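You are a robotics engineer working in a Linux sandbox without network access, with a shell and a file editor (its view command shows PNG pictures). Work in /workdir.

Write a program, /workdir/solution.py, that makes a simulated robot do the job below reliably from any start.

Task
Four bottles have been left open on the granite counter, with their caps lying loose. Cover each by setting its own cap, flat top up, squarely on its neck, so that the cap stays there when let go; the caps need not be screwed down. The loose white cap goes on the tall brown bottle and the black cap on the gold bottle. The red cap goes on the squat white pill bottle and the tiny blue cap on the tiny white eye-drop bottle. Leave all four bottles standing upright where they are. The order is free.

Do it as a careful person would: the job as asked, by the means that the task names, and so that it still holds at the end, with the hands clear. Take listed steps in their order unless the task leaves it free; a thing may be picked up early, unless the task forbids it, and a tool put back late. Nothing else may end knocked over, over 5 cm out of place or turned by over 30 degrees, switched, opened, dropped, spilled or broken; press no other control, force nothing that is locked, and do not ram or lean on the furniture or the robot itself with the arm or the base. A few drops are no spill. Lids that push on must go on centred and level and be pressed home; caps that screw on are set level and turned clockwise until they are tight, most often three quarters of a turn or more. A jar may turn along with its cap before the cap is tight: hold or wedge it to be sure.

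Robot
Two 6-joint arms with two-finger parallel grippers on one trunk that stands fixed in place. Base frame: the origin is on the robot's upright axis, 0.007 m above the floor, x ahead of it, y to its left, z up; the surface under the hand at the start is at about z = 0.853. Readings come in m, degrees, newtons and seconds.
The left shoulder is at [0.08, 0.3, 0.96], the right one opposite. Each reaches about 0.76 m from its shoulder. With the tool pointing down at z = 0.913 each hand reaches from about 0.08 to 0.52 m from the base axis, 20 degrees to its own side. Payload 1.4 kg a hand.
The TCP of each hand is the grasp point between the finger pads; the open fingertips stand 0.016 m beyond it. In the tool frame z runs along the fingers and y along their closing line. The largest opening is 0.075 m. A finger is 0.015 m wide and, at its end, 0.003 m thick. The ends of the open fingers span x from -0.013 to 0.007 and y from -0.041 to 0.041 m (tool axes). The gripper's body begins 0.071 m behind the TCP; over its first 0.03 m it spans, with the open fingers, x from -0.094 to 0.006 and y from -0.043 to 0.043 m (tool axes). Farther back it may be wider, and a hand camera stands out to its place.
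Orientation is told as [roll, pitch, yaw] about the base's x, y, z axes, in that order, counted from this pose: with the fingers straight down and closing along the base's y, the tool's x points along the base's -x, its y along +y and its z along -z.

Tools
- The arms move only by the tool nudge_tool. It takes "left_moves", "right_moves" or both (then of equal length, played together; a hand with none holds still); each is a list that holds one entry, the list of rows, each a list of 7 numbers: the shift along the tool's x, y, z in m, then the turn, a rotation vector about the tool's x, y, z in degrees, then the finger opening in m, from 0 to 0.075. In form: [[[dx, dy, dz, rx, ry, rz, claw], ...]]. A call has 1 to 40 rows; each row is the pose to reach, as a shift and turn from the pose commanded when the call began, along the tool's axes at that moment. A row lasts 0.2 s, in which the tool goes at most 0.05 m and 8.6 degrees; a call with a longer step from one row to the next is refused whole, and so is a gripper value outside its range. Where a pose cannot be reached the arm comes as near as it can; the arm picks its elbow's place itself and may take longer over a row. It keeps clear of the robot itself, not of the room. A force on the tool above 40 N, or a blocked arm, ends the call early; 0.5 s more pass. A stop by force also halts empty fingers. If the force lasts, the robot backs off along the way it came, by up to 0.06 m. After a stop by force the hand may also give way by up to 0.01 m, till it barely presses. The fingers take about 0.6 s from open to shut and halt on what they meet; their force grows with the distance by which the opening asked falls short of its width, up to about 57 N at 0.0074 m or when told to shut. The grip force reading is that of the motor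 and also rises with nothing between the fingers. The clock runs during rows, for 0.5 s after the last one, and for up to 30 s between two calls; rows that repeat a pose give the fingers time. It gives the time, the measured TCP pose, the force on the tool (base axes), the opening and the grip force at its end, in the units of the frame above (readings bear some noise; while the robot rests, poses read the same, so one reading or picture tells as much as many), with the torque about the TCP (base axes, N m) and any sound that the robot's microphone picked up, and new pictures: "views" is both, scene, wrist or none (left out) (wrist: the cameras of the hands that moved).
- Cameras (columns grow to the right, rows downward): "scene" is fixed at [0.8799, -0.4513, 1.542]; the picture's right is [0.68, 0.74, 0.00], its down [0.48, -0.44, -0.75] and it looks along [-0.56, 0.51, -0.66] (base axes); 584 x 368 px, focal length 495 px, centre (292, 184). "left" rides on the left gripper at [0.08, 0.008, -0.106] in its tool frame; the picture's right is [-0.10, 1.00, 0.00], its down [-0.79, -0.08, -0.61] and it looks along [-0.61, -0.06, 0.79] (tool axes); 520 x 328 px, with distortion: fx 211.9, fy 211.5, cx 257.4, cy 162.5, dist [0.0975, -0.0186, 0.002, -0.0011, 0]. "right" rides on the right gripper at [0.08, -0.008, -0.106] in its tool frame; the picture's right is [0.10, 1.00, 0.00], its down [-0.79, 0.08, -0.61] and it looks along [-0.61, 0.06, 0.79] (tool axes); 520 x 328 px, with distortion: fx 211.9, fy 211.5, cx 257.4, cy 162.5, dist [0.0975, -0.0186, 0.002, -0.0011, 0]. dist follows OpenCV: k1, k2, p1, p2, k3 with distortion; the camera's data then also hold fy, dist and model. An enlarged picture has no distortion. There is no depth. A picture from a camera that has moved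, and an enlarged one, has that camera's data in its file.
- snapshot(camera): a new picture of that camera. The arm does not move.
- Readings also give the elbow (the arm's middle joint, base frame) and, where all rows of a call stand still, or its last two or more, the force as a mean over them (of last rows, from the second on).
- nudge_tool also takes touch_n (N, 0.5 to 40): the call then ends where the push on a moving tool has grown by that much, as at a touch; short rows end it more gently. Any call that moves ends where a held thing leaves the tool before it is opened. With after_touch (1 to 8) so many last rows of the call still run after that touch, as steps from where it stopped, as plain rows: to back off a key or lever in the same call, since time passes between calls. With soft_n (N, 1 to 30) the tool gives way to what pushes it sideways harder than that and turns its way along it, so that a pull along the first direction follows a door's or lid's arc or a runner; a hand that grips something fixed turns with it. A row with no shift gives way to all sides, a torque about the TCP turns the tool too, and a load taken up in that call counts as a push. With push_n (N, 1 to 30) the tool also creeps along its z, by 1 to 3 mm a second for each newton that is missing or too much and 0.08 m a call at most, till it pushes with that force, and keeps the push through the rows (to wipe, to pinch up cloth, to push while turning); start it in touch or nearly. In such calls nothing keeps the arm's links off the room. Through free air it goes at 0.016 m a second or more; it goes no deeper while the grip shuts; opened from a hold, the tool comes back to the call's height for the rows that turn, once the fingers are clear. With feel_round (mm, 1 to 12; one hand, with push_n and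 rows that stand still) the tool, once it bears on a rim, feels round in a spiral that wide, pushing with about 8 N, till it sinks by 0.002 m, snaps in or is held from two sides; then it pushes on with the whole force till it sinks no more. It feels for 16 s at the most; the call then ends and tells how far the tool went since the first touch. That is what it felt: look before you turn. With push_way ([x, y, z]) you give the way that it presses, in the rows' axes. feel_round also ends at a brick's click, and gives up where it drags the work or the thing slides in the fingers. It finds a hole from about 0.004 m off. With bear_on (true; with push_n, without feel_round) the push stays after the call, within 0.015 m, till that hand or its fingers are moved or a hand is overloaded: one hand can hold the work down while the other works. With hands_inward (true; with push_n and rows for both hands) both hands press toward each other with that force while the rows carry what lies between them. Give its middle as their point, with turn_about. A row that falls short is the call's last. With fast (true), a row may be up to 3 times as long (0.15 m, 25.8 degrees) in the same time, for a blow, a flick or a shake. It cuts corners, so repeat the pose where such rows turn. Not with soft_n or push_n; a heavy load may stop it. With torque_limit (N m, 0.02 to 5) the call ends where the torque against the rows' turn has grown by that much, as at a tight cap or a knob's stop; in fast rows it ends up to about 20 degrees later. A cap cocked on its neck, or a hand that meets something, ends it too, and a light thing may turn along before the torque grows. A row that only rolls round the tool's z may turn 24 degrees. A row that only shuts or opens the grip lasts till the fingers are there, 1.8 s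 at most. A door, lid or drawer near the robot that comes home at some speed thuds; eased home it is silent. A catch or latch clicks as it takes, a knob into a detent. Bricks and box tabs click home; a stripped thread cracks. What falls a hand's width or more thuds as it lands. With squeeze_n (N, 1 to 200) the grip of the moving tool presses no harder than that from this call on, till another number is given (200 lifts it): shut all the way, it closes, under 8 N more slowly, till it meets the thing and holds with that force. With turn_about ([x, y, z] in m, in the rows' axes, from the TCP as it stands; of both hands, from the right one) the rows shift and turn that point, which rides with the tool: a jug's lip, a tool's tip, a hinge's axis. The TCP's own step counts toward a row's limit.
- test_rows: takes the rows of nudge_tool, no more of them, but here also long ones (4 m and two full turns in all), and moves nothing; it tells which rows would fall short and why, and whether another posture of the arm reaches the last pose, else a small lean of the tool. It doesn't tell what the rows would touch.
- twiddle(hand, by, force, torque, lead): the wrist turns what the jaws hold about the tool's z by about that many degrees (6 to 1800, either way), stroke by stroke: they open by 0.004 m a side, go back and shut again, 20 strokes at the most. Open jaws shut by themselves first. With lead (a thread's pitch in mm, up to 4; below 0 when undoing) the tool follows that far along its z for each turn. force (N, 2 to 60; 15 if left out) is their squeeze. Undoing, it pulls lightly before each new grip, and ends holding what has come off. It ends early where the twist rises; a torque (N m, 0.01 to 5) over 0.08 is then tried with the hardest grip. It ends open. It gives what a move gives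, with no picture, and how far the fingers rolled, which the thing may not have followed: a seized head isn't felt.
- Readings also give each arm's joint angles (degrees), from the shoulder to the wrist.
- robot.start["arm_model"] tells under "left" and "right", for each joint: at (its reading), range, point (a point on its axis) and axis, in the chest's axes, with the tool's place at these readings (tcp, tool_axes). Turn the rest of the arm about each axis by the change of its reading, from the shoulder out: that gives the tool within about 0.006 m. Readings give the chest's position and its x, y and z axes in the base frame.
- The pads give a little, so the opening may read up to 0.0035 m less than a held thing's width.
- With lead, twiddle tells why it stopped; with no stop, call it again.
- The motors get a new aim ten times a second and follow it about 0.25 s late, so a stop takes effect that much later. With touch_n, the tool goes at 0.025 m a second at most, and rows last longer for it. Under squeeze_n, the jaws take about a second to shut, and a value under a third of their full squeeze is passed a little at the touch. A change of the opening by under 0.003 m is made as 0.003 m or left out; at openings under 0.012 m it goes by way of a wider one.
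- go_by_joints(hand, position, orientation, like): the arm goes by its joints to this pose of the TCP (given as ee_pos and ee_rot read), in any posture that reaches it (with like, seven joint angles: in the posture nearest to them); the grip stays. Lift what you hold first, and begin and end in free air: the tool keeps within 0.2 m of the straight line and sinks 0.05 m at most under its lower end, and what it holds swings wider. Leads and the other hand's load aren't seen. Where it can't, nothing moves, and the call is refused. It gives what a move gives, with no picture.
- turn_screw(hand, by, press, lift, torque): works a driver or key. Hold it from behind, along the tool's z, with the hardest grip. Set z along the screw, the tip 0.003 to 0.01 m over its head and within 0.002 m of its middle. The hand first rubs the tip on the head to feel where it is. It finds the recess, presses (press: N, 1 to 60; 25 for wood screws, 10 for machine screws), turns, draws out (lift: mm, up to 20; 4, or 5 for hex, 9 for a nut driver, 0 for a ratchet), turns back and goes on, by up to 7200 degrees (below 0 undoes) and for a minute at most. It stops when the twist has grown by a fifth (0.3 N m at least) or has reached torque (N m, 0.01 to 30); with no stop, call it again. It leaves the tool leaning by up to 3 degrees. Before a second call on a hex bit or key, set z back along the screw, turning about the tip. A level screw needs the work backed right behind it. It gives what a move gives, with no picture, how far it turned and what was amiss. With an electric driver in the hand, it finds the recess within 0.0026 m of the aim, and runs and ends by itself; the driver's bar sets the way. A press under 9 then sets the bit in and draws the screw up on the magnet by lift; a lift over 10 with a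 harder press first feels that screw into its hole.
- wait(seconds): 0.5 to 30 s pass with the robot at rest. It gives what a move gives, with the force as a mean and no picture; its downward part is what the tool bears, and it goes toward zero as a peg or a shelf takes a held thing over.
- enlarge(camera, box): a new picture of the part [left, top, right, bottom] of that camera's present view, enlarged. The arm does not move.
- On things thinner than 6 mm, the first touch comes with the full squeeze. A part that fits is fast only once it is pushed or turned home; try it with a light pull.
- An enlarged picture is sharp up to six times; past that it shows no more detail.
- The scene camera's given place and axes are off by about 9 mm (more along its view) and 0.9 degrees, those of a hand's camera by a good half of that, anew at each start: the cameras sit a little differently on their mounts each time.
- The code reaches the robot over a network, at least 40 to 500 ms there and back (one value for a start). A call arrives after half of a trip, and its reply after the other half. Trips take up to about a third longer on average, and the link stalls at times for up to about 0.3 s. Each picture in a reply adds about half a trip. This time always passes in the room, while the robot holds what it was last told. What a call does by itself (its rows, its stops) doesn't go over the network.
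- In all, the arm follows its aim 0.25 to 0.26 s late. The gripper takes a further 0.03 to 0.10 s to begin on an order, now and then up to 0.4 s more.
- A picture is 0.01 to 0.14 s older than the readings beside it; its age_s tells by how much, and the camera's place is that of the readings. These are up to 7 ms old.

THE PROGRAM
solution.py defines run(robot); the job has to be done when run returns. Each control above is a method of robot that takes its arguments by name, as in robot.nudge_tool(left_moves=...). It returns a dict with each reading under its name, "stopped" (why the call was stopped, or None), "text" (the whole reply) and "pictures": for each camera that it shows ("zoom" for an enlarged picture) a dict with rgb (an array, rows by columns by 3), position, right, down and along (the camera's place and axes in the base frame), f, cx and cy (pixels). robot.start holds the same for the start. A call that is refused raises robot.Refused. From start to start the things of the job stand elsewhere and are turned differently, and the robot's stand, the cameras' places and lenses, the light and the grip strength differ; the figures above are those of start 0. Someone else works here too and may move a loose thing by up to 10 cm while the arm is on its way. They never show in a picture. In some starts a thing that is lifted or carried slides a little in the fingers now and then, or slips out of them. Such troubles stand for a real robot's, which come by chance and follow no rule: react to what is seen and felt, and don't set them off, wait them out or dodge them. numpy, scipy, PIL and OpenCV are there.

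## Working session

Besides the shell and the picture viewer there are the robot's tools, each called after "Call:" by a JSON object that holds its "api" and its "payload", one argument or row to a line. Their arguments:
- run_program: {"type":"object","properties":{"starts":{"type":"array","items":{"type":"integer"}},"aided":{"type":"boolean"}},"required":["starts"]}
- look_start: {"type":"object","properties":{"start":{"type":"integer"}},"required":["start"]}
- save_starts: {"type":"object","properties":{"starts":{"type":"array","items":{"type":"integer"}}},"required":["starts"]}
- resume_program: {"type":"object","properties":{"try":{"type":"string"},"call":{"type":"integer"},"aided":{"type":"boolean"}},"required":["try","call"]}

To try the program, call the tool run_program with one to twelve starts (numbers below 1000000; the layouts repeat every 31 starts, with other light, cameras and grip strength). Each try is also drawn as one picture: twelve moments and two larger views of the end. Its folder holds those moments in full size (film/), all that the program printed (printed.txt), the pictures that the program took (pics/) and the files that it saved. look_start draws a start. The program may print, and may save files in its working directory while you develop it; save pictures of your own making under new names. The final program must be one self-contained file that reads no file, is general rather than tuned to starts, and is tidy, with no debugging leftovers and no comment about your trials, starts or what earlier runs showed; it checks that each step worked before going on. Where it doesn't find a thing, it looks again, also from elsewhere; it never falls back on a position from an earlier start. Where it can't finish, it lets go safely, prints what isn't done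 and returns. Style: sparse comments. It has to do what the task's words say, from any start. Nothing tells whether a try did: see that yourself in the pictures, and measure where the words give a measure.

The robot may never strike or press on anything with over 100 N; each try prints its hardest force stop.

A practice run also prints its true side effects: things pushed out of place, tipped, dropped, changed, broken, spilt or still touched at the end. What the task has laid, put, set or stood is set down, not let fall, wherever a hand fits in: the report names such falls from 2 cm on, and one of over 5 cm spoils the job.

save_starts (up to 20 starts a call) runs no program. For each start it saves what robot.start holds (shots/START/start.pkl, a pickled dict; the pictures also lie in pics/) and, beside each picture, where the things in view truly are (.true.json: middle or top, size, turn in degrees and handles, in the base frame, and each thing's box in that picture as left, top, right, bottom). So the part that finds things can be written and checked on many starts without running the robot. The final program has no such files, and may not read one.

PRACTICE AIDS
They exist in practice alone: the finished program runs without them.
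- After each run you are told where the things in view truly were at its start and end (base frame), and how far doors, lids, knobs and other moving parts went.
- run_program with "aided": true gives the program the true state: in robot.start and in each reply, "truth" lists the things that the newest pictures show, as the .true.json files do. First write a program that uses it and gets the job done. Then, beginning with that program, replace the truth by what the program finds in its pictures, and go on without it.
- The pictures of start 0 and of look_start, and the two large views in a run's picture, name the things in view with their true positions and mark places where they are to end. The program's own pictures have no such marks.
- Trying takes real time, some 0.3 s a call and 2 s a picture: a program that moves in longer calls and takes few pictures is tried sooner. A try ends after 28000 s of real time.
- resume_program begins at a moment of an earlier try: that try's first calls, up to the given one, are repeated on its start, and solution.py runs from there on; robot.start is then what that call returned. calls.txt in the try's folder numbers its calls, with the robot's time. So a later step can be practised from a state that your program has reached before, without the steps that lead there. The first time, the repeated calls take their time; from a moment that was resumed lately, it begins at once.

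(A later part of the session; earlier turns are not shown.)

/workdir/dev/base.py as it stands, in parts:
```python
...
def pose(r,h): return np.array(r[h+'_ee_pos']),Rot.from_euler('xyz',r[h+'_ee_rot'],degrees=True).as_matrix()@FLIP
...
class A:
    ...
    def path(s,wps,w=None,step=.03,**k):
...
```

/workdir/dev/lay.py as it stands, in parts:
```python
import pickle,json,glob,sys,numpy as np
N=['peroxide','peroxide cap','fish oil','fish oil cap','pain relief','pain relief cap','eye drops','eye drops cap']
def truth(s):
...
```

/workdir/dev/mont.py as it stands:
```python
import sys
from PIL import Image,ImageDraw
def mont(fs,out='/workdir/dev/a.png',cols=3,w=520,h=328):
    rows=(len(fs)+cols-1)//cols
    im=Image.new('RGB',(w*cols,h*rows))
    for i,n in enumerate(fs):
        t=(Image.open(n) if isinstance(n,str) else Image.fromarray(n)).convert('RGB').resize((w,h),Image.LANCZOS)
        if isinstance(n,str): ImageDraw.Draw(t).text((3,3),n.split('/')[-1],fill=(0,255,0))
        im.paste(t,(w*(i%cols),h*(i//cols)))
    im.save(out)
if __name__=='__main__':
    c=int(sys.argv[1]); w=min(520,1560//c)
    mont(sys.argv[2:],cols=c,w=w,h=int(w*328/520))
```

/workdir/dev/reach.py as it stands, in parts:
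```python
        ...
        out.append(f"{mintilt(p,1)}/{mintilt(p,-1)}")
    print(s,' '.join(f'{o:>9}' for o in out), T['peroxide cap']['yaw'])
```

View /workdir/dev/a.png

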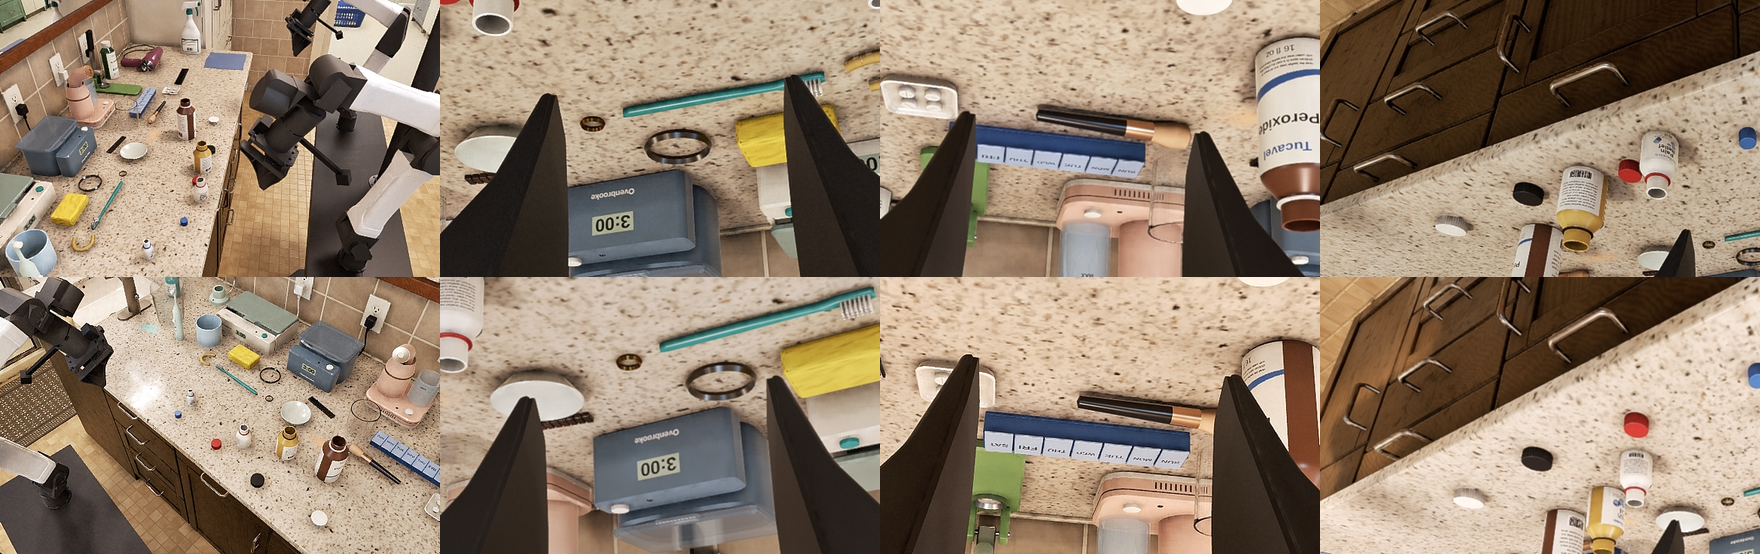

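```bash
mkdir -p /workdir/dev/src && cd /workdir/dev && cat > src/10_head.py <<'E'
"""Set four loose caps on their bottles, lining each one up with its neck by sight."""
import itertools

import cv2
import numpy as np
from scipy.spatial.transform import Rotation

MM = 0.001
UP = np.array([0.0, 0.0, 1.0])
COUNTER_Z = 0.858
WORK_AREA = np.array([[0.34, -0.50], [0.84, 0.56]])
CAP_HEIGHT = 16 * MM
SEAT_DEPTH = 10 * MM


def unit(v):
    return v / np.maximum(np.linalg.norm(v, axis=-1, keepdims=True), 1e-12)


def length(v):
    return np.linalg.norm(v, axis=-1)


def spin(vector):
    return Rotation.from_rotvec(vector).as_matrix()


def turn_onto(a, b):
    axis = np.cross(a, b)
    return spin(unit(axis) * np.arctan2(length(axis), a @ b))


def degrees_between(a, b):
    return np.degrees(np.arctan2(length(np.cross(a, b)), a @ b))


def ramp(x, low, high):
    return np.clip((x - low) / (high - low), 0, 1)


E
cat > src/20_shapes.py <<'E'
# ---------------------------------------------------------------- shapes

class Shape:
    """A body of revolution. A row is: radius and height (mm), how plainly a crease shows
    there, how exact the outline is, and the colour of the band up to the next row."""

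    def __init__(self, name, rows, focus, span):
        self.name = name
        self.r, self.h = np.array([row[:2] for row in rows]).T * MM
        self.crease, self.trust = np.array([row[2:4] for row in rows]).T
        self.colours = [row[4] for row in rows]
        self.normals = unit(np.c_[-np.diff(self.h), np.diff(self.r)])
        self.radius, self.low, self.high = self.r.max(), self.h.min(), self.h.max()
        self.focus, self.span = focus * MM, span * MM
        outer = slice(np.flatnonzero(self.h == self.high)[-1], np.argmin(self.h) + 1)
        self.wall = (self.h[outer] - 1e-8 * np.arange(len(self.h))[outer])[::-1], self.r[outer][::-1]


def cap_shape(name, r, colour):
    return Shape(name, [
        (0, 16, 0, 0, None), (r - 1.2, 16, 0, 1, None), (r - 0.4, 15.6, 0.3, 1, None),
        (r, 14.8, 0, 1, colour), (r, 0, 0.5, 1, None), (r - 2, 0, 0.5, 0.3, None),
        (r - 2, 14, 0, 0, None)], focus=8, span=r + 2)


def bottle_shape(name, neck, collar, body, shoulder, height, colour, collar_colour):
    return Shape(name, [
        (neck - 2, -16, 0, 0, None), (neck - 2, 0, 0.8, 0.4, None), (neck - 0.4, 0, 0.3, 1, None),
        (neck, -0.4, 0, 1, colour), (neck, -16, 1, 1, collar_colour),
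        (collar - 0.4, -16, 0, 1, None), (collar, -16.4, 0, 1, collar_colour),
        (collar, -17.6, 0, 1, None), (collar - 0.4, -18, 0, 1, None), (neck, -18, 1, 0.1, colour),
        (body, -shoulder, 0, 0.15, None), (body, 2 - height, 0, 0.15, None),
        (body - 2, -height, 0, 0.1, None), (0, -height, 0, 0, None)], focus=-14, span=body + 6)


class Thing:
    """A shape with a pose. A cap's origin is its opening, a bottle's is its mouth."""

    def __init__(self, shape, origin, axis=UP, support=0.0):
        self.shape, self.origin, self.axis = shape, np.array(origin, float), unit(axis)
        self.support = support

    @property
    def middle(self):
        return self.origin + self.shape.focus * self.axis

    def moved(self, shift, turn=np.eye(3), about=np.zeros(3)):
        return Thing(self.shape, about + turn @ (self.origin - about) + shift, turn @ self.axis,
                     self.support)

    def hides(self, points, eye):
        shape = self.shape
        way = unit(eye - points)
        rel = points - self.origin
        flat, flat_way = (v - np.outer(v @ self.axis, self.axis) for v in (rel, way))
        speed = np.maximum(length(flat_way), 0.2)
        nearest = -(flat * flat_way).sum(1) / speed ** 2
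        first = np.maximum(nearest - shape.radius / speed, 0.3 * MM)
        last = np.maximum(nearest + shape.radius / speed, first)
        t = first[:, None] + (last - first)[:, None] * np.linspace(0, 1, 30) ** 2
        h = (rel @ self.axis)[:, None] + t * (way @ self.axis)[:, None]
        r = length(flat[:, None] + t[..., None] * flat_way[:, None])
        within = (h > shape.low + 0.05 * MM) & (h < shape.high - 0.05 * MM)
        return (within & (r < np.interp(h, *shape.wall) - 0.2 * MM)).any(1)

    def _facing(self, eye):
        rel = eye - self.origin
        rise = rel @ self.axis
        flat = rel - rise * self.axis
        front = unit(flat)
        return np.array([front, np.cross(self.axis, front)]), length(flat), rise

    def outline(self, eye, step, others=()):
        """Edge points seen from the eye, with their tangents, plainness and exactness."""
        s = self.shape
        basis, away, rise = self._facing(eye)
        lean = s.normals[:, 0] * away
        level = s.normals[:, 1] * (rise - s.h[:-1]) - s.normals[:, 0] * s.r[:-1]
        parts = []
        for i in range(1, len(s.r) - 1):
            angle = np.linspace(0, 2 * np.pi, max(12, int(2 * np.pi * s.r[i] / step)), False)
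            before, after = (lean[k] * np.cos(angle) + level[k] > 0 for k in (i - 1, i))
            convex = np.linalg.det(s.normals[i - 1:i + 1]) < 0
            plain = np.where(before & after, s.crease[i], (before ^ after) & convex)
            out = np.c_[np.cos(angle), np.sin(angle)][plain > 0] @ basis
            plain = plain[plain > 0]
            parts.append((s.r[i] * out + s.h[i] * self.axis, np.cross(self.axis, out), plain,
                          plain * s.trust[i]))
            if lean[i] > abs(level[i]):
                cos = -level[i] / lean[i]
                for sin in np.sqrt(1 - cos ** 2) * np.array([1, -1]):
                    out = np.array([cos, sin]) @ basis
                    a, b = (s.r[k] * out + s.h[k] * self.axis for k in (i, i + 1))
                    n = int(length(np.cross(b - a, unit(eye - self.origin))) / step + 0.5)
                    t = (np.arange(n)[:, None] + 0.5) / max(n, 1)
                    parts.append((a + t * (b - a), np.tile(unit(b - a), (n, 1)), np.ones(n),
                                  np.full(n, s.trust[i])))
        points, tangents, plain, exact = (np.concatenate(x) for x in zip(*parts))
        points = points + self.origin
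        seen = ~np.any([thing.hides(points, eye) for thing in (self, *others)], axis=0)
        return points[seen], tangents[seen], plain[seen], exact[seen]

    def patches(self, eye, others=()):
        """Surface points seen from the eye, by colour."""
        s = self.shape
        basis = self._facing(eye)[0]
        angle = np.linspace(-1.1, 1.1, 7)
        out = np.c_[np.cos(angle), np.sin(angle)] @ basis
        found = {}
        for i, colour in enumerate(s.colours):
            for t in (0.3, 0.7) if colour else ():
                r, h = (v[i] + t * (v[i + 1] - v[i]) for v in (s.r, s.h))
                found.setdefault(colour, []).append(self.origin + r * out + h * self.axis)
        for colour, points in found.items():
            points = np.concatenate(points)
            hidden = np.any([thing.hides(points, eye) for thing in (self, *others)], axis=0)
            if not hidden.all():
                yield colour, points[~hidden]


PAIRS = [
    (cap_shape("white cap", 20.0, "white"),
     bottle_shape("brown bottle", 17.0, 20.0, 32.3, 42, 148, "brown", "white")),
    (cap_shape("black cap", 18.0, "black"),
     bottle_shape("gold bottle", 15.0, 18.0, 28.3, 39, 103, "gold", "black")),
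    (cap_shape("red cap", 14.5, "red"),
     bottle_shape("pill bottle", 11.5, 14.5, 21.3, 33, 73, "white", "red")),
    (cap_shape("blue cap", 10.0, "blue"),
     bottle_shape("eye-drop bottle", 7.0, 10.0, 13.3, 27, 58, "white", "blue")),
]


E
cat > src/30_vision.py <<'E'
# ---------------------------------------------------------------- vision

class View:
    """An undistorted picture with its camera."""

    def __init__(self, rgb, eye, axes, f, centre):
        self.rgb = np.asarray(rgb, np.float32)
        self.eye, self.axes, self.f = np.array(eye, float), np.array(axes, float), f
        self.centre = np.array(centre, float)
        self.size = np.array(self.rgb.shape[1::-1])
        self.cache = {}

    @classmethod
    def of(cls, picture):
        axes = [picture[key] for key in ("right", "down", "along")]
        return cls(picture["rgb"], picture["position"], axes, picture["f"],
                   (picture["cx"] - 0.5, picture["cy"] - 0.5))

    def depth(self, points):
        return np.maximum((points - self.eye) @ self.axes[2], 1e-3)

    def project(self, points):
        flat = (points - self.eye) @ self.axes[:2].T
        return self.centre + self.f * flat / self.depth(points)[..., None]

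    def point_at(self, pixel, depth):
        return self.eye + depth * np.append((pixel - self.centre) / self.f, 1) @ self.axes

    def shows(self, pixels, margin=0):
        return np.all((pixels >= margin) & (pixels <= self.size - 1 - margin), axis=-1)

    def normals(self, points, tangents):
        along = unit(self.project(points + 1e-4 * tangents) - self.project(points))
        return along @ np.array([[0, 1], [-1, 0]])

    def sample(self, pixels):
        pixels = pixels.astype(np.float32)
        return cv2.remap(self.rgb, pixels[..., 0], pixels[..., 1], cv2.INTER_LINEAR,
                         borderMode=cv2.BORDER_REPLICATE)

    def nearest_edges(self, pixels, normals, reach):
        """Signed distance along each normal to the plainest sharp edge, and its contrast."""
        steps = np.arange(-2 * reach - 7, 2 * reach + 8) / 2
        line = pixels[:, None] + steps[:, None] * normals[:, None]
        along = (normals @ np.array([[0, 1], [-1, 0]]))[:, None]
        strip = np.log(np.mean([self.sample(line + k * along) for k in range(-2, 3)], axis=0) + 25)
        slope = strip[:, 4:] - strip[:, :-4]
        contrast = length(slope[:, 4:-4] - 0.15 * (slope[:, :-8] + slope[:, 8:]))
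        steps = steps[6:-6]
        best = 1 + np.argmax((contrast * np.exp(-0.8 * (steps / reach) ** 2))[:, 1:-1]
                             * (contrast[:, 1:-1] >= np.maximum(contrast[:, :-2], contrast[:, 2:])), 1)
        a, b, c = (contrast[np.arange(len(best)), best + k] for k in (-1, 0, 1))
        peak = b >= np.maximum(a, c)
        return steps[best] + 0.25 * peak * (c - a) / np.maximum(2 * b - a - c, 1e-6), b * peak


def fit(view, thing, sway, others=(), reach=6, depth_slack=0.03):
    """Pull a thing's outline onto the picture's edges; its axis may give by about sway degrees."""
    guess = thing
    step = 4 * view.depth(thing.origin) / view.f
    sight = unit(thing.origin - view.eye)
    for reach in (reach, reach, max(reach // 2, 3), 3, 2, 2):
        points, tangents, plain, exact = thing.outline(view.eye, step, others)
        pixels = view.project(points)
        shown = view.shows(pixels, 4)
        if exact[shown].sum() < 0.3 * exact.sum() or shown.sum() < 12:
            return Thing(guess.shape, guess.origin, guess.axis)
        points, pixels, exact = points[shown], pixels[shown], exact[shown]
        normals = view.normals(points, tangents[shown])
        miss, contrast = view.nearest_edges(pixels, normals, reach)
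        sure = contrast ** 2 / (contrast ** 2 + 0.1 ** 2)
        outward = ((pixels - view.centre) * normals).sum(1)
        pull = (view.f * normals @ view.axes[:2] - np.outer(outward, view.axes[2]))
        pull /= view.depth(points)[:, None]
        hinges = thing._facing(view.eye)[0]
        jacobian = np.c_[pull, np.cross(points - thing.origin, pull) @ hinges.T]
        prior = np.zeros((5, 5))
        prior[:3, :3] = np.eye(3) / 0.05 ** 2 + np.outer(sight, sight) / depth_slack ** 2
        prior[3:, 3:] = np.eye(2) / np.radians(sway) ** 2
        back = np.r_[guess.origin - thing.origin, hinges @ np.cross(thing.axis, guess.axis)]
        change = np.zeros(5)
        for width in (0.6, 0.45, 0.3, 0.3):
            left = miss - jacobian @ change
            weight = sure * exact ** 2 / (1 + (left * np.sqrt(exact) / (width * reach)) ** 2) ** 2
            change = np.linalg.solve((jacobian.T * weight) @ jacobian + prior,
                                     jacobian.T @ (weight * miss) + prior @ back)
        thing = thing.moved(change[:3], spin(change[3:] @ hinges), thing.origin)
    left = miss - jacobian @ change
    thing.support = np.average(sure * np.exp(-0.5 * (left / 0.7) ** 2), weights=exact ** 2)
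    thing.debug = pixels + normals * (miss - left)[:, None], pixels + normals * miss[:, None], weight, left, sure, exact
    return thing


E
cat > build.sh <<'E'
#!/bin/bash
cd /workdir; cat dev/src/*.py > dev/sol.py
E
chmod +x build.sh; ./build.sh
cat > tools.py <<'E'
import sys,pickle,glob; sys.path.insert(0,'/workdir/dev')
from sol import *
import sol
from mont import mont
np.set_printoptions(precision=2,suppress=True,linewidth=200)
TN=['peroxide','fish oil','pain relief','eye drops']
SH={}
for n,(c,b) in zip(TN,PAIRS): SH[n]=b;SH[n+' cap']=c
def true_thing(T,n):
    t=T[n];p=np.array(t['centre']);s=SH[n]
    p[2]+= -.008 if 'cap' in n else -s.low/2
    return Thing(s,p)
def draw(view,things,scale=2,crop=None,flip=False,text=None,edges=False):
    im=cv2.resize(np.clip(view.rgb,0,255).astype(np.uint8),None,fx=scale,fy=scale,interpolation=cv2.INTER_CUBIC)
    for t in things:
        if t is None: continue
        P,_,pl,ex=t.outline(view.eye,5*view.depth(t.origin)/view.f,[o for o in things if o is not t and o is not None])
        for u,e in zip(view.project(P),ex):
            cv2.circle(im,tuple(int(v) for v in np.clip(np.round(((u+.5)*scale-.5)*16),-1e6,1e6)),16,(0,255,0) if e>.6 else (0,255,255),-1,cv2.LINE_AA,4)
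    if crop:
        t=things[0];u=view.project(t.middle)*scale;r=crop*t.shape.span*view.f/view.depth(t.origin)*scale
        im=cv2.getRectSubPix(im,(int(2*r),int(2*r)),tuple(map(float,u)))
    if flip: im=np.ascontiguousarray(im[::-1,::-1])
    if text: cv2.putText(im,text,(4,int(im.shape[0]*.07)+4),0,im.shape[1]/800+.15,(255,0,255),1+im.shape[1]//400)
    return im
E
cat > cal1.py <<'E'
from tools import *
# crude edge-only shift search to seed fits in the scene zooms
def seed(v,t,R=60):
    g=cv2.GaussianBlur(np.log(v.rgb+25),(0,0),1.5);gx=cv2.Sobel(g,-1,1,0)/8;gy=cv2.Sobel(g,-1,0,1)/8
    Z=((gx+1j*gy)**2).sum(2);Z/=(gx**2+gy**2).sum(2)+.03**2
    Z=np.pad(Z,400);best=(-9,None)
    for k in (.98,1,1.02):
        tt=t.moved((t.origin-v.eye)*(k-1))
        P,Tg,pl,ex=tt.outline(v.eye,6*v.depth(t.origin)/v.f);u=np.round(v.project(P)).astype(int)+400;n=v.normals(P,Tg);n=(n[:,0]-1j*n[:,1])**2
        S=np.zeros((2*R+1,2*R+1))
        for (x,y),nn,w in zip(u,n,ex):
            if R<x<Z.shape[1]-R-1 and R<y<Z.shape[0]-R-1: S+=w*(Z[y-R:y+R+1,x-R:x+R+1]*nn).real
        S/=ex.sum();y,x=np.unravel_index(S.argmax(),S.shape)
        if S.max()>best[0]: best=(S.max(),Thing(t.shape,v.point_at(v.project(tt.origin)+[x-R,y-R],v.depth(tt.origin))))
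    return best[1]
out={}
for d in sorted(glob.glob('/workdir/runs/007_*')):
    s=''
    for l in pickle.load(open(d+'/log.pkl','rb')):
        if l['tag'] in SH:
            v=View.of(l['pic']);t0=true_thing(l['truth'],l['tag']);t=fit(v,seed(v,t0,80),1)
            out.setdefault(l['tag'],[]).append((l['pic'],t.origin,t.axis,t0.origin,t.support))
            s+=f" {t.support:.2f}{np.round((t.origin-t0.origin)*1000).astype(int)}"
    print(d[-7:],s)
pickle.dump(out,open('/workdir/dev/seeds.pkl','wb'))
o=[]
for n in SH:
    pic,c,a,_,s=out[n][6];o.append(draw(View.of(pic),[Thing(SH[n],c,a)],4,1.15))
mont(o,cols=4,w=420,h=420)
E
python3 cal1.py
```

```text
_start1  0.88[-13   1 -21] 0.78[-17  -4 -24] 0.67[-16  -3 -24] 0.88[-14  11 -11] 0.87[-15   9 -14] 0.91[-17   2 -21] 0.83[-14  12  -9] 0.93[-16   6 -15]
start10  0.84[-14 -16   0] 0.72[-18 -23   1] 0.68[-12 -11   9] 0.91[-11 -13   9] 0.83[-13 -16   1] 0.83[-17 -20  -6] 0.84[ -5 -13  11] 0.93[-15 -19  -8]
start14  0.84[-5 -4 -8] 0.73[ -8  -6 -12] 0.63[-12  -7 -24] 0.92[ 0 -2  1] 0.76[ -7  -3 -11] 0.93[ -9  -4 -13] 0.83[ 0 -2  6] 0.93[ -9  -3 -11]
start16  0.91[ 4 -5 -8] 0.84[  4 -10 -14] 0.68[ -3 -14 -23] 0.92[7 4 2] 0.90[ 3  1 -2] 0.94[  1  -3 -10] 0.81[4 2 4] 0.96[ 2 -1 -4]
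start19  0.77[-13   7  -5] 0.75[-15  -6 -14] 0.70[-12  -4 -11] 0.88[-11   8  -3] 0.79[-9  7 -2] 0.91[-12   0 -10] 0.81[-10  12   5] 0.92[-10   7  -2]
start21  0.68[  0  13 -10] 0.78[-2 18 -9] 0.65[  5   8 -19] 0.89[ 0 20 -6] 0.73[ 0 20  3] 0.92[  3  13 -16] 0.78[ 0 28 15] 0.90[ 3 21 -2]
start27  0.75[11 -4 11] 0.91[12 -3  7] 0.76[10 -8 22] 0.91[12 -7 17] 0.74[9 3 7] 0.94[9 2 3] 0.70[ 8 14 -1] 0.91[8 5 4]
_start3  0.83[-17  13  -7] 0.79[-19  15 -13] 0.64[-19  18 -12] 0.42[  4  33 -50] 0.82[-16  12  -3] 0.91[-19  19 -10] 0.84[-14   8   1] 0.94[-17  17  -6]
start35  0.89[ -2 -31   1] 0.76[  0 -35  -1] 0.80[ -9 -37  11] 0.89[ -6 -37   8] 0.88[ -3 -34  -1] 0.96[  1 -31 -11] 0.81[ -2 -34  -7] 0.95[ -3 -37  -5]
start38  0.90[-10  -1   3] 0.81[-15  -7  -5] 0.80[-8 12 20] 0.92[-9  9 18] 0.91[-11   3   7] 0.96[-13   0   2] 0.89[-9  4 14] 0.95[-10   5  13]
_start6  0.76[14 -7  0] 0.74[12 -4  1] 0.69[ 14 -11  -5] 0.79[ 50 -27  -6] 0.86[10  4  8] 0.61[ 27 -76 -72] 0.81[ 8  5 10] 0.90[13 -3  0]
_start8  0.88[  1 -11 -11] 0.81[ -1 -13 -13] 0.81[ 6 -8  5] 0.92[  5 -10   2] 0.89[ -3 -11  -5] 0.92[ -7 -11 -13] 0.89[  1 -10   7] 0.95[ -8 -11 -10]
```

View /workdir/dev/a.png

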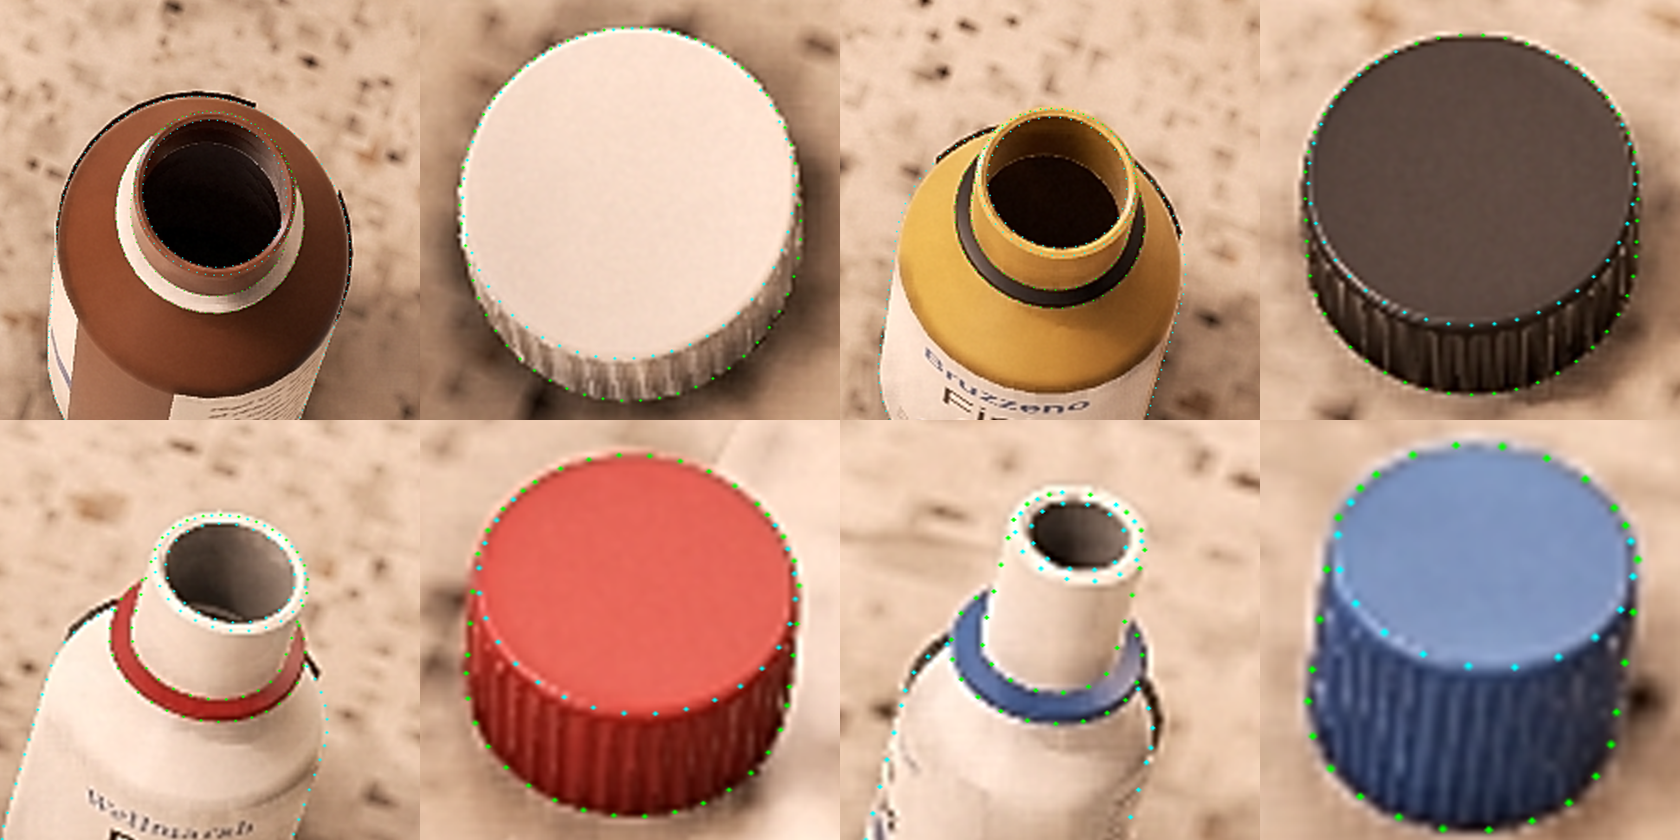

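```bash
cd /workdir/dev && cat > src/35_search.py <<'E'
def likeness(rgb, colour):
    red, green, blue = np.moveaxis(np.log(rgb + 6), -1, 0)
    warm, yellow = red - green, green - blue
    if colour == "red":
        return ramp(warm - yellow, 0.25, 0.6)
    if colour == "blue":
        return ramp(blue - red, 0.0, 0.25) * ramp(-yellow, 0.03, 0.18)
    if colour == "gold":
        return ramp(yellow - warm, 0.15, 0.4)
    if colour == "brown":
        return ramp(warm, 0.25, 0.42) * ramp(warm - yellow, -0.15, 0.05) * ramp(warm - yellow, 1.0, 0.7)
    if colour == "black":
        return ramp(rgb.max(-1), 120, 55) * ramp(abs(warm) + abs(yellow), 1.0, 0.7)
    return ramp(rgb[..., 1], 20, 60) * ramp(abs(warm - 0.1), 0.3, 0.15) * ramp(abs(yellow - 0.15), 0.45, 0.2)


def colour_match(view, thing, others=()):
    """How well the worst of the thing's colours shows where it should."""
    marks = [1.0]
    for colour, points in thing.patches(view.eye, others):
        pixels = view.project(points)
        pixels = pixels[view.shows(pixels)]
        marks.append(likeness(view.sample(pixels[None]), colour).mean() if len(pixels) else 0)
    return min(marks) if len(marks) > 1 else 0.0


def edge_field(rgb):
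    """Edge directions as doubled angles, with a strength that saturates."""
    smooth = cv2.GaussianBlur(np.log(rgb + 25), (0, 0), 0.6)
    gx, gy = cv2.Sobel(smooth, -1, 1, 0) / 8, cv2.Sobel(smooth, -1, 0, 1) / 8
    field = np.dstack([(gx ** 2 - gy ** 2).sum(2), (2 * gx * gy).sum(2)])
    return cv2.GaussianBlur(field / ((gx ** 2 + gy ** 2).sum(2) + 0.05 ** 2)[..., None], (0, 0), 0.5)


def search(view, guesses, radius, others=(), count=2):
    """Slide each guess over the picture by up to radius (m); give the best (score, thing) pairs."""
    first = guesses[0]
    per_metre = view.f / view.depth(first.origin)
    zoom = min(1.0, 17 / (per_metre * first.shape.r[4]))
    slide = int(min(radius * per_metre, view.size[0]) * zoom) + 1
    half = slide + int(2.2 * first.shape.span * per_metre * zoom) + 3
    corner = view.project(first.middle) * zoom - half
    blur = round(0.45 * np.sqrt(1 / zoom ** 2 - 1), 1)
    if blur not in view.cache:
        view.cache[blur] = cv2.GaussianBlur(view.rgb, (0, 0), blur) if blur else view.rgb
    warp = np.c_[zoom * np.eye(2), -corner]
    size = (2 * half + 1,) * 2
    crop = cv2.warpAffine(view.cache[blur], warp, size, borderMode=cv2.BORDER_REPLICATE)
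    inside = cv2.warpAffine(np.ones(view.rgb.shape[:2], np.float32), warp, size)
    field = edge_field(crop) * inside[..., None]
    colours = {c: likeness(crop, c) * inside for c in set(first.shape.colours) if c}

    def windows(image, points):
        for x, y in np.round(view.project(points) * zoom - corner).astype(int):
            fits = slide <= min(x, y) and max(x, y) <= 2 * half - slide
            yield image[y - slide:y + slide + 1, x - slide:x + slide + 1] if fits else None

    scores = []
    for guess in guesses:
        points, tangents, plain, exact = guess.outline(view.eye, 2.5 / (per_metre * zoom), others)
        x, y = view.normals(points, tangents).T
        weights = np.sqrt(plain * exact)
        doubled = (np.c_[x ** 2 - y ** 2, 2 * x * y] * weights[:, None]).astype(np.float32)
        score, total = np.zeros((2 * slide + 1,) * 2, np.float32), 1e-6
        for window, (a, b), weight in zip(windows(field, points), doubled, weights):
            if window is not None:
                score += a * window[..., 0] + b * window[..., 1]
                total += weight
        for colour, points in guess.patches(view.eye, others):
            seen = [w for w in windows(colours[colour], points) if w is not None]
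            score *= 0.15 + 0.85 * sum(seen) / max(len(seen), 1)
        scores.append(score / total)
    best, which = np.max(scores, 0), np.argmax(scores, 0)
    found = []
    for _ in range(count):
        y, x = np.unravel_index(best.argmax(), best.shape)
        guess = guesses[which[y, x]]
        pixel = view.project(guess.origin) + (np.array([x, y]) - slide) / zoom
        origin = view.point_at(pixel, view.depth(guess.origin))
        found.append((float(best[y, x]), Thing(guess.shape, origin, guess.axis)))
        cv2.circle(best, (int(x), int(y)), 3, -1, -1)
    return found


def variants(view, thing, stretch, sway):
    """The thing nearer and farther by up to a share stretch, and leaning by up to sway degrees."""
    hinges = thing._facing(view.eye)[0]
    leans = np.radians(np.linspace(-sway, sway, 3)) if sway > 3 else [0]
    steps = sorted(range(-round(stretch / 0.05), round(stretch / 0.05) + 1), key=abs)
    return [thing.moved((thing.origin - view.eye) * (1.05 ** k - 1), spin(np.array(lean) @ hinges),
                        thing.origin)
            for k in steps for lean in itertools.product(leans, leans)]


def locate(view, guess, radius, sway, others=(), need=0.5, depth_slack=0.03):
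    """Find a thing within radius of a guess; None if nothing there looks like it."""
    stretch = min(0.3, min(radius, depth_slack) / length(guess.origin - view.eye))
    best = None
    for _, seed in search(view, variants(view, guess, stretch, sway), radius, others, 3):
        thing = fit(view, fit(view, seed, sway, others, 8, depth_slack), sway, others, 3, depth_slack)
        thing.support *= ramp(colour_match(view, thing, others), 0.15, 0.5)
        if thing.support > need:
            best, need = thing, thing.support
    return best


E
./build.sh
cat > cal2.py <<'E'
from tools import *
import time
out={};o=[]
for d in ('006_start5','006_start36'):
    for l in pickle.load(open(f'/workdir/runs/{d}/log.pkl','rb')):
        k,n=l['tag'].split(' ',1)
        if 'dist' in l['pic'] or k not in ('look','near','at','shut','up','hover','gap0.012','gap0.006','away'): continue
        v=View.of(l['pic']);t0=true_thing(l['truth'],n);oth=[];tt=time.time()
        if 'cap' not in n:
            c0=true_thing(l['truth'],n+' cap')
            if length(c0.origin-t0.origin)<.05:
                c=locate(v,c0,.025,6,need=.3); oth=[c] if c else []
        t=locate(v,t0,.03,6,need=.2)
        if t: t=fit(v,t,6,oth,3)
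        if t is None: print(d,l['tag'],'NONE');continue
        e=(length(t.origin-v.eye)-length(t0.origin-v.eye))*1000
        out.setdefault(n,[]).append((l['pic'],t.origin,t.axis,[(c.origin,c.axis) for c in oth],t.support,l['tag'],e))
for n in out: print(n,' '.join(f'{x[5].split()[0][:4]}:{x[4]:.2f}/{x[6]:.1f}/{degrees_between(x[2],UP):.0f}' for x in out[n]))
pickle.dump(out,open('/workdir/dev/wseeds.pkl','wb'))
E
time python3 cal2.py
```

```text
006_start5 gap0.012 peroxide NONE
eye drops cap look:0.85/9.1/6 near:0.81/9.1/6 at:0.76/9.8/6 shut:0.67/8.9/5 up:0.75/9.4/5 look:0.83/-8.4/4 near:0.74/-7.4/5 at:0.75/-7.7/4 shut:0.73/-7.5/5 up:0.70/-7.9/2
eye drops hove:0.76/10.7/5 gap0:0.62/9.6/6 gap0:0.66/9.8/3 away:0.82/9.0/5 hove:0.77/-6.4/4 gap0:0.75/-6.2/7 gap0:0.78/-6.3/4 away:0.78/-10.0/4
pain relief cap look:0.76/9.0/5 near:0.77/8.9/5 at:0.80/9.9/5 shut:0.76/8.8/5 up:0.72/7.6/3 look:0.85/-7.0/5 near:0.78/-6.9/4 at:0.76/-5.5/4 shut:0.76/-6.1/4 up:0.77/-7.7/3
pain relief hove:0.68/11.6/6 gap0:0.65/10.9/7 gap0:0.65/11.7/5 away:0.66/7.0/4 hove:0.83/-6.3/4 gap0:0.76/-5.8/5 gap0:0.78/-5.8/4 away:0.89/-8.4/4
fish oil cap look:0.89/5.2/4 near:0.80/7.2/4 at:0.50/31.1/6 shut:0.56/14.9/2 up:0.45/26.5/8 look:0.85/-8.6/4 near:0.81/-8.1/3 at:0.78/-6.9/3 shut:0.55/14.1/4 up:0.55/-4.4/1
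fish oil hove:0.82/6.2/4 gap0:0.47/16.8/5 gap0:0.78/6.7/4 away:0.86/1.5/4 hove:0.78/-8.1/4 gap0:0.71/-7.2/4 gap0:0.65/-8.3/3 away:0.75/-13.0/4
peroxide cap look:0.76/5.2/4 near:0.58/4.0/2 at:0.51/12.9/5 shut:0.62/11.1/5 up:0.51/5.8/13 look:0.74/-8.7/4 near:0.67/-10.3/3 at:0.49/-10.2/3 shut:0.59/-3.3/4 up:0.74/-10.8/3
peroxide hove:0.73/5.9/4 gap0:0.45/15.1/5 away:0.72/3.5/4 hove:0.46/-0.6/10 gap0:0.40/-2.5/4 gap0:0.39/-8.9/2 away:0.73/-10.2/4
real	0m46.467s
user	0m46.368s
sys	0m0.264s
```

```bash
cd /workdir/dev && cat > v2.py <<'E'
from tools import *
W=pickle.load(open('wseeds.pkl','rb'));o=[]
for n,ii in (('fish oil cap',(2,4,8,9)),('peroxide cap',(2,4,7,8)),('peroxide',(1,3,4,5))):
    for i in ii:
        x=W[n][i];v=View.of(x[0]);v.rgb=255*(v.rgb/255)**.55
        o.append(draw(v,[Thing(SH[n],x[1],x[2])]+[Thing(SH[n+' cap'],*c) for c in x[3]],1.5,flip=True,text=x[5]))
mont(o,cols=4,w=480,h=302)
E
python3 v2.py
```

```text
(no output)
```

View /workdir/dev/a.png

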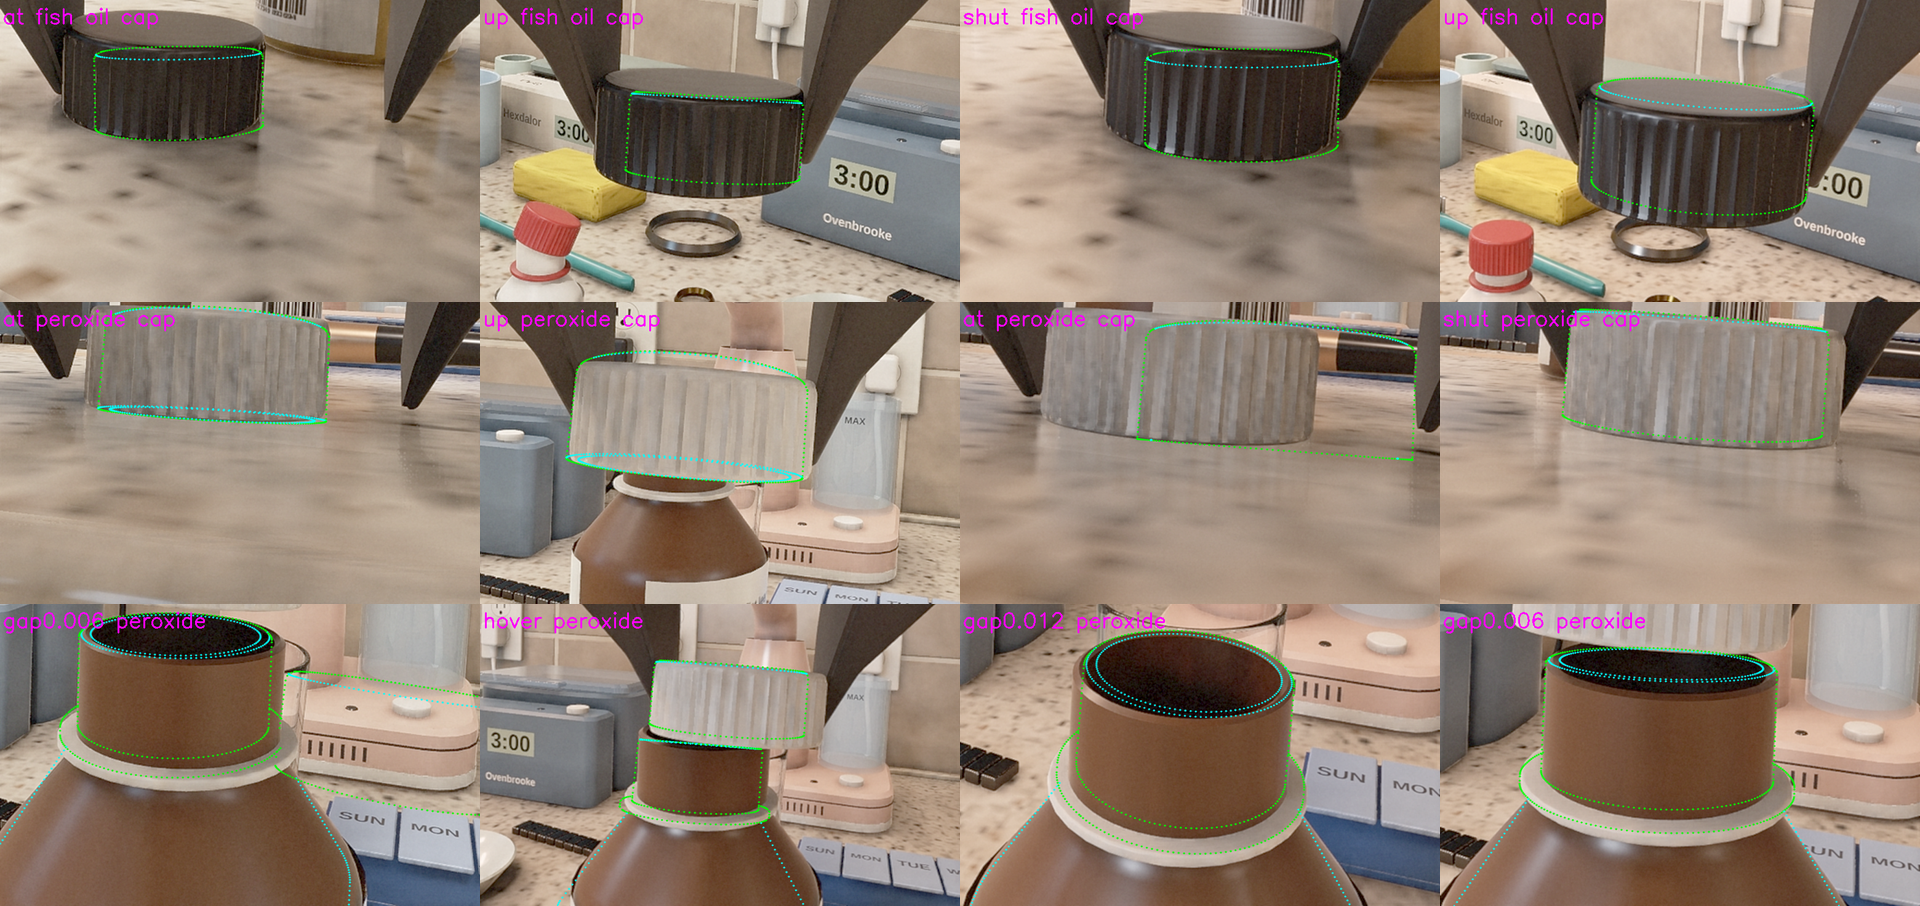

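```bash
cd /workdir/dev && python3 - <<'E'
import re
s=open('src/30_vision.py').read()
a=s.index('    def sample(self, pixels):')
s=s[:a]+'''    def halved(self):
        if "half" not in self.cache:
            width, height = self.size // 2
            rgb = cv2.resize(self.rgb[:2 * height, :2 * width], (width, height),
                             interpolation=cv2.INTER_AREA)
            self.cache["half"] = View(rgb, self.eye, self.axes, self.f / 2, self.centre / 2 - 0.25)
        return self.cache["half"]

    def pyramid(self, thing):
        """This picture and halvings of it, coarsest first, down to where the thing is small."""
        levels = [self]
        while thing.shape.r[4] * levels[0].f / self.depth(thing.origin) > 44 and len(levels) < 4:
            levels.insert(0, levels[0].halved())
        return levels

    def sample(self, pixels, image=None):
        pixels = pixels.astype(np.float32)
        return cv2.remap(self.rgb if image is None else image, pixels[..., 0], pixels[..., 1],
                         cv2.INTER_LINEAR, borderMode=cv2.BORDER_REPLICATE)

    def nearest_edges(self, pixels, normals, reach):
        """Signed distance along each normal to the plainest step in colour, and its contrast."""
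        steps = np.arange(-2 * reach - 6, 2 * reach + 7) / 2
        line = pixels[:, None] + steps[:, None] * normals[:, None]
        along = (normals @ np.array([[0, 1], [-1, 0]]))[:, None]
        strip = np.mean([self.sample(line + k * along) for k in range(-2, 3)], axis=0)
        strip, steps, n = np.log(strip + 50), steps[5:-5], len(steps)
        contrast = length(sum(w * (strip[:, 5 + k:n - 5 + k] - strip[:, 5 - k:n - 5 - k])
                              for k, w in enumerate((0.3, 0.3, 0.2, 0.13, 0.07), 1)))
        peaks = contrast[:, 1:-1] >= np.maximum(contrast[:, :-2], contrast[:, 2:])
        best = 1 + np.argmax((contrast * np.exp(-0.8 * (steps / reach) ** 2))[:, 1:-1] * peaks, 1)
        a, b, c = (contrast[np.arange(len(best)), best + k] for k in (-1, 0, 1))
        peak = b >= np.maximum(a, c)
        return steps[best] + 0.25 * peak * (c - a) / np.maximum(2 * b - a - c, 1e-6), b * peak


def edge_field(rgb):
    """Edge directions as doubled angles, with a strength that saturates."""
    smooth = cv2.GaussianBlur(np.log(rgb + 50), (0, 0), 0.6)
    gx, gy = cv2.Sobel(smooth, -1, 1, 0) / 8, cv2.Sobel(smooth, -1, 0, 1) / 8
    field = np.dstack([(gx ** 2 - gy ** 2).sum(2), (2 * gx * gy).sum(2)])
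    return field / ((gx ** 2 + gy ** 2).sum(2) + 0.035 ** 2)[..., None]


def edge_match(view, thing, others=()):
    """The share of the thing's outline along which the picture has edges."""
    view = view.pyramid(thing)[:2][-1]
    if "edges" not in view.cache:
        view.cache["edges"] = edge_field(view.rgb)
    points, tangents, _, exact = thing.outline(view.eye, 3 * view.depth(thing.origin) / view.f, others)
    pixels = view.project(points)
    weights = exact ** 2 * view.shows(pixels, 2)
    if weights.sum() <= 0.4 * (exact ** 2).sum():
        return 0.0
    x, y = view.normals(points, tangents).T
    field = view.sample(pixels[None], view.cache["edges"])[0]
    return np.average((x ** 2 - y ** 2) * field[:, 0] + 2 * x * y * field[:, 1], weights=weights)


def fit_step(view, thing, guess, sway, slack, others, reach):
    """Pull an outline onto edges within reach (pixels). The axis is held to the guess's within
    about sway degrees, and the distance from the camera within about slack."""
    points, tangents, _, exact = thing.outline(view.eye, 4 * view.depth(thing.origin) / view.f, others)
    shown = view.shows(view.project(points), 4)
    if shown.sum() < 12:
        return thing
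    points, exact = points[shown], exact[shown]
    pixels, normals = view.project(points), view.normals(points, tangents[shown])
    miss, contrast = view.nearest_edges(pixels, normals, reach)
    sure = exact ** 2 * contrast ** 2 / (contrast ** 2 + 0.15 ** 2)
    outward = ((pixels - view.centre) * normals).sum(1)
    pull = view.f * normals @ view.axes[:2] - np.outer(outward, view.axes[2])
    pull /= view.depth(points)[:, None]
    hinges, sight = thing.facing(view.eye)[0], unit(thing.origin - view.eye)
    jacobian = np.c_[pull, np.cross(points - thing.origin, pull) @ hinges.T]
    prior = np.zeros((5, 5))
    prior[:3, :3] = np.eye(3) / 0.1 ** 2 + np.outer(sight, sight) / slack ** 2
    prior[3:, 3:] = np.eye(2) / np.radians(sway) ** 2
    back = np.r_[guess.origin - thing.origin, hinges @ np.cross(thing.axis, guess.axis)]
    change = np.zeros(5)
    for width in reach * np.array([0.7, 0.5, 0.4, 0.4]):
        weight = sure / (1 + exact * ((miss - jacobian @ change) / width) ** 2) ** 2
        change = np.linalg.solve((jacobian.T * weight) @ jacobian + prior,
                                 jacobian.T @ (weight * miss) + prior @ back)
    return thing.moved(change[:3], spin(change[3:] @ hinges), thing.origin)


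'''
open('src/30_vision.py','w').write(s)
s=open('src/35_search.py').read()
a=s.index('def edge_field');b=s.index('def search')
s=s[:a]+s[b:]
s=s.replace("field = edge_field(crop) * inside[..., None]","field = cv2.GaussianBlur(edge_field(crop), (0, 0), 0.5) * inside[..., None]")
a=s.index('        scores.append(score / total)');b=s.index('def variants')
s=s[:a]+'''        y, x = np.unravel_index(score.argmax(), score.shape)
        pixel = view.project(guess.middle) + (np.array([x, y]) - slide) / zoom
        middle = view.point_at(pixel, view.depth(guess.middle))
        turn = turn_onto(guess.middle - view.eye, middle - view.eye)
        found.append(guess.moved(middle - guess.middle, turn, guess.middle))
        found[-1].support = float(score[y, x] / total)
    return sorted(found, key=lambda thing: -thing.support)


'''+s[b:]
s=s.replace("    scores = []\n","    found = []\n").replace("others=(), count=2):","others=()):").replace("give the best (score, thing) pairs.","give the matches, best first.")
a=s.index('def locate')
s=s[:a]+'''def locate(view, guess, radius, sway, others=(), slack=None, need=0.3):
    """Find a thing within radius of a guess; None if nothing there looks like it."""
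    slack = slack or radius
    stretch = min(0.3, slack / length(guess.origin - view.eye))
    levels = view.pyramid(guess)

    def fit(thing, level, reaches):
        for reach in reaches:
            thing = fit_step(level, thing, guess, sway, slack, others, reach)
        thing.support = edge_match(view, thing, others)
        thing.support *= ramp(colour_match(view, thing, others), 0.15, 0.5)
        return thing

    seeds = search(view, variants(view, guess, stretch, sway), radius, others)[:6]
    best = max((fit(seed, levels[0], (3, 3, 2)) for seed in seeds), key=lambda t: t.support)
    for level in levels:
        best = fit(best, level, (2, 2))
    return best if best.support > need else None


'''
open('src/35_search.py','w').write(s)
E
sed -i 's/\._facing/.facing/; s/def _facing/def facing/' src/*.py; ./build.sh
sed -i 's/t=locate(v,t0,.03,6,need=.2)/t=locate(v,t0,.03,6,need=.1)/; s/if t: t=fit(v,t,6,oth,3)/if t: t=locate(v,t,.003,3,oth,need=.1)/' cal2.py; time python3 cal2.py
```

```text
eye drops cap look:0.94/8.8/7 near:0.92/8.7/5 at:0.88/9.4/5 shut:0.81/8.7/5 up:0.86/8.9/4 look:0.93/-8.1/6 near:0.91/-7.4/5 at:0.90/-7.9/4 shut:0.80/-8.0/4 up:0.82/-7.8/2
eye drops hove:0.78/10.2/5 gap0:0.87/9.4/6 gap0:0.79/9.5/3 away:0.87/8.5/5 hove:0.79/-6.8/4 gap0:0.86/-5.5/6 gap0:0.88/-6.3/4 away:0.82/-10.0/4
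pain relief cap look:0.90/9.0/5 near:0.81/8.5/5 at:0.79/9.5/5 shut:0.72/8.6/5 up:0.73/7.6/3 look:0.92/-7.2/5 near:0.86/-7.5/4 at:0.88/-6.4/4 shut:0.79/-4.8/5 up:0.78/-7.3/3
pain relief hove:0.85/11.0/5 gap0:0.85/9.4/5 gap0:0.81/11.2/5 away:0.79/7.2/4 hove:0.87/-6.4/4 gap0:0.87/-6.2/4 gap0:0.81/-6.2/5 away:0.89/-8.4/4
fish oil cap look:0.93/5.1/4 near:0.80/5.6/3 at:0.74/6.3/3 shut:0.61/5.8/4 up:0.77/4.6/1 look:0.91/-8.7/4 near:0.72/-8.3/3 at:0.76/-7.0/3 shut:0.57/-0.9/6 up:0.67/-10.5/1
fish oil hove:0.89/5.9/4 gap0:0.88/5.5/4 gap0:0.88/6.6/4 away:0.86/1.6/4 hove:0.88/-8.3/4 gap0:0.89/-7.5/4 gap0:0.82/-8.3/3 away:0.84/-11.7/2
peroxide cap look:0.73/5.1/4 near:0.56/9.5/5 at:0.35/6.4/2 shut:0.45/-2.6/5 up:0.83/3.7/3 look:0.80/-8.8/4 near:0.53/-11.2/8 at:0.70/-10.1/5 shut:0.76/-9.0/4 up:0.77/-11.0/4
peroxide hove:0.84/6.0/4 gap0:0.83/6.2/5 gap0:0.91/6.0/5 away:0.80/5.8/3 hove:0.47/4.5/7 gap0:0.88/-8.3/5 gap0:0.70/-9.4/4 away:0.85/-10.2/4
real	0m44.344s
user	0m44.282s
sys	0m0.232s
```

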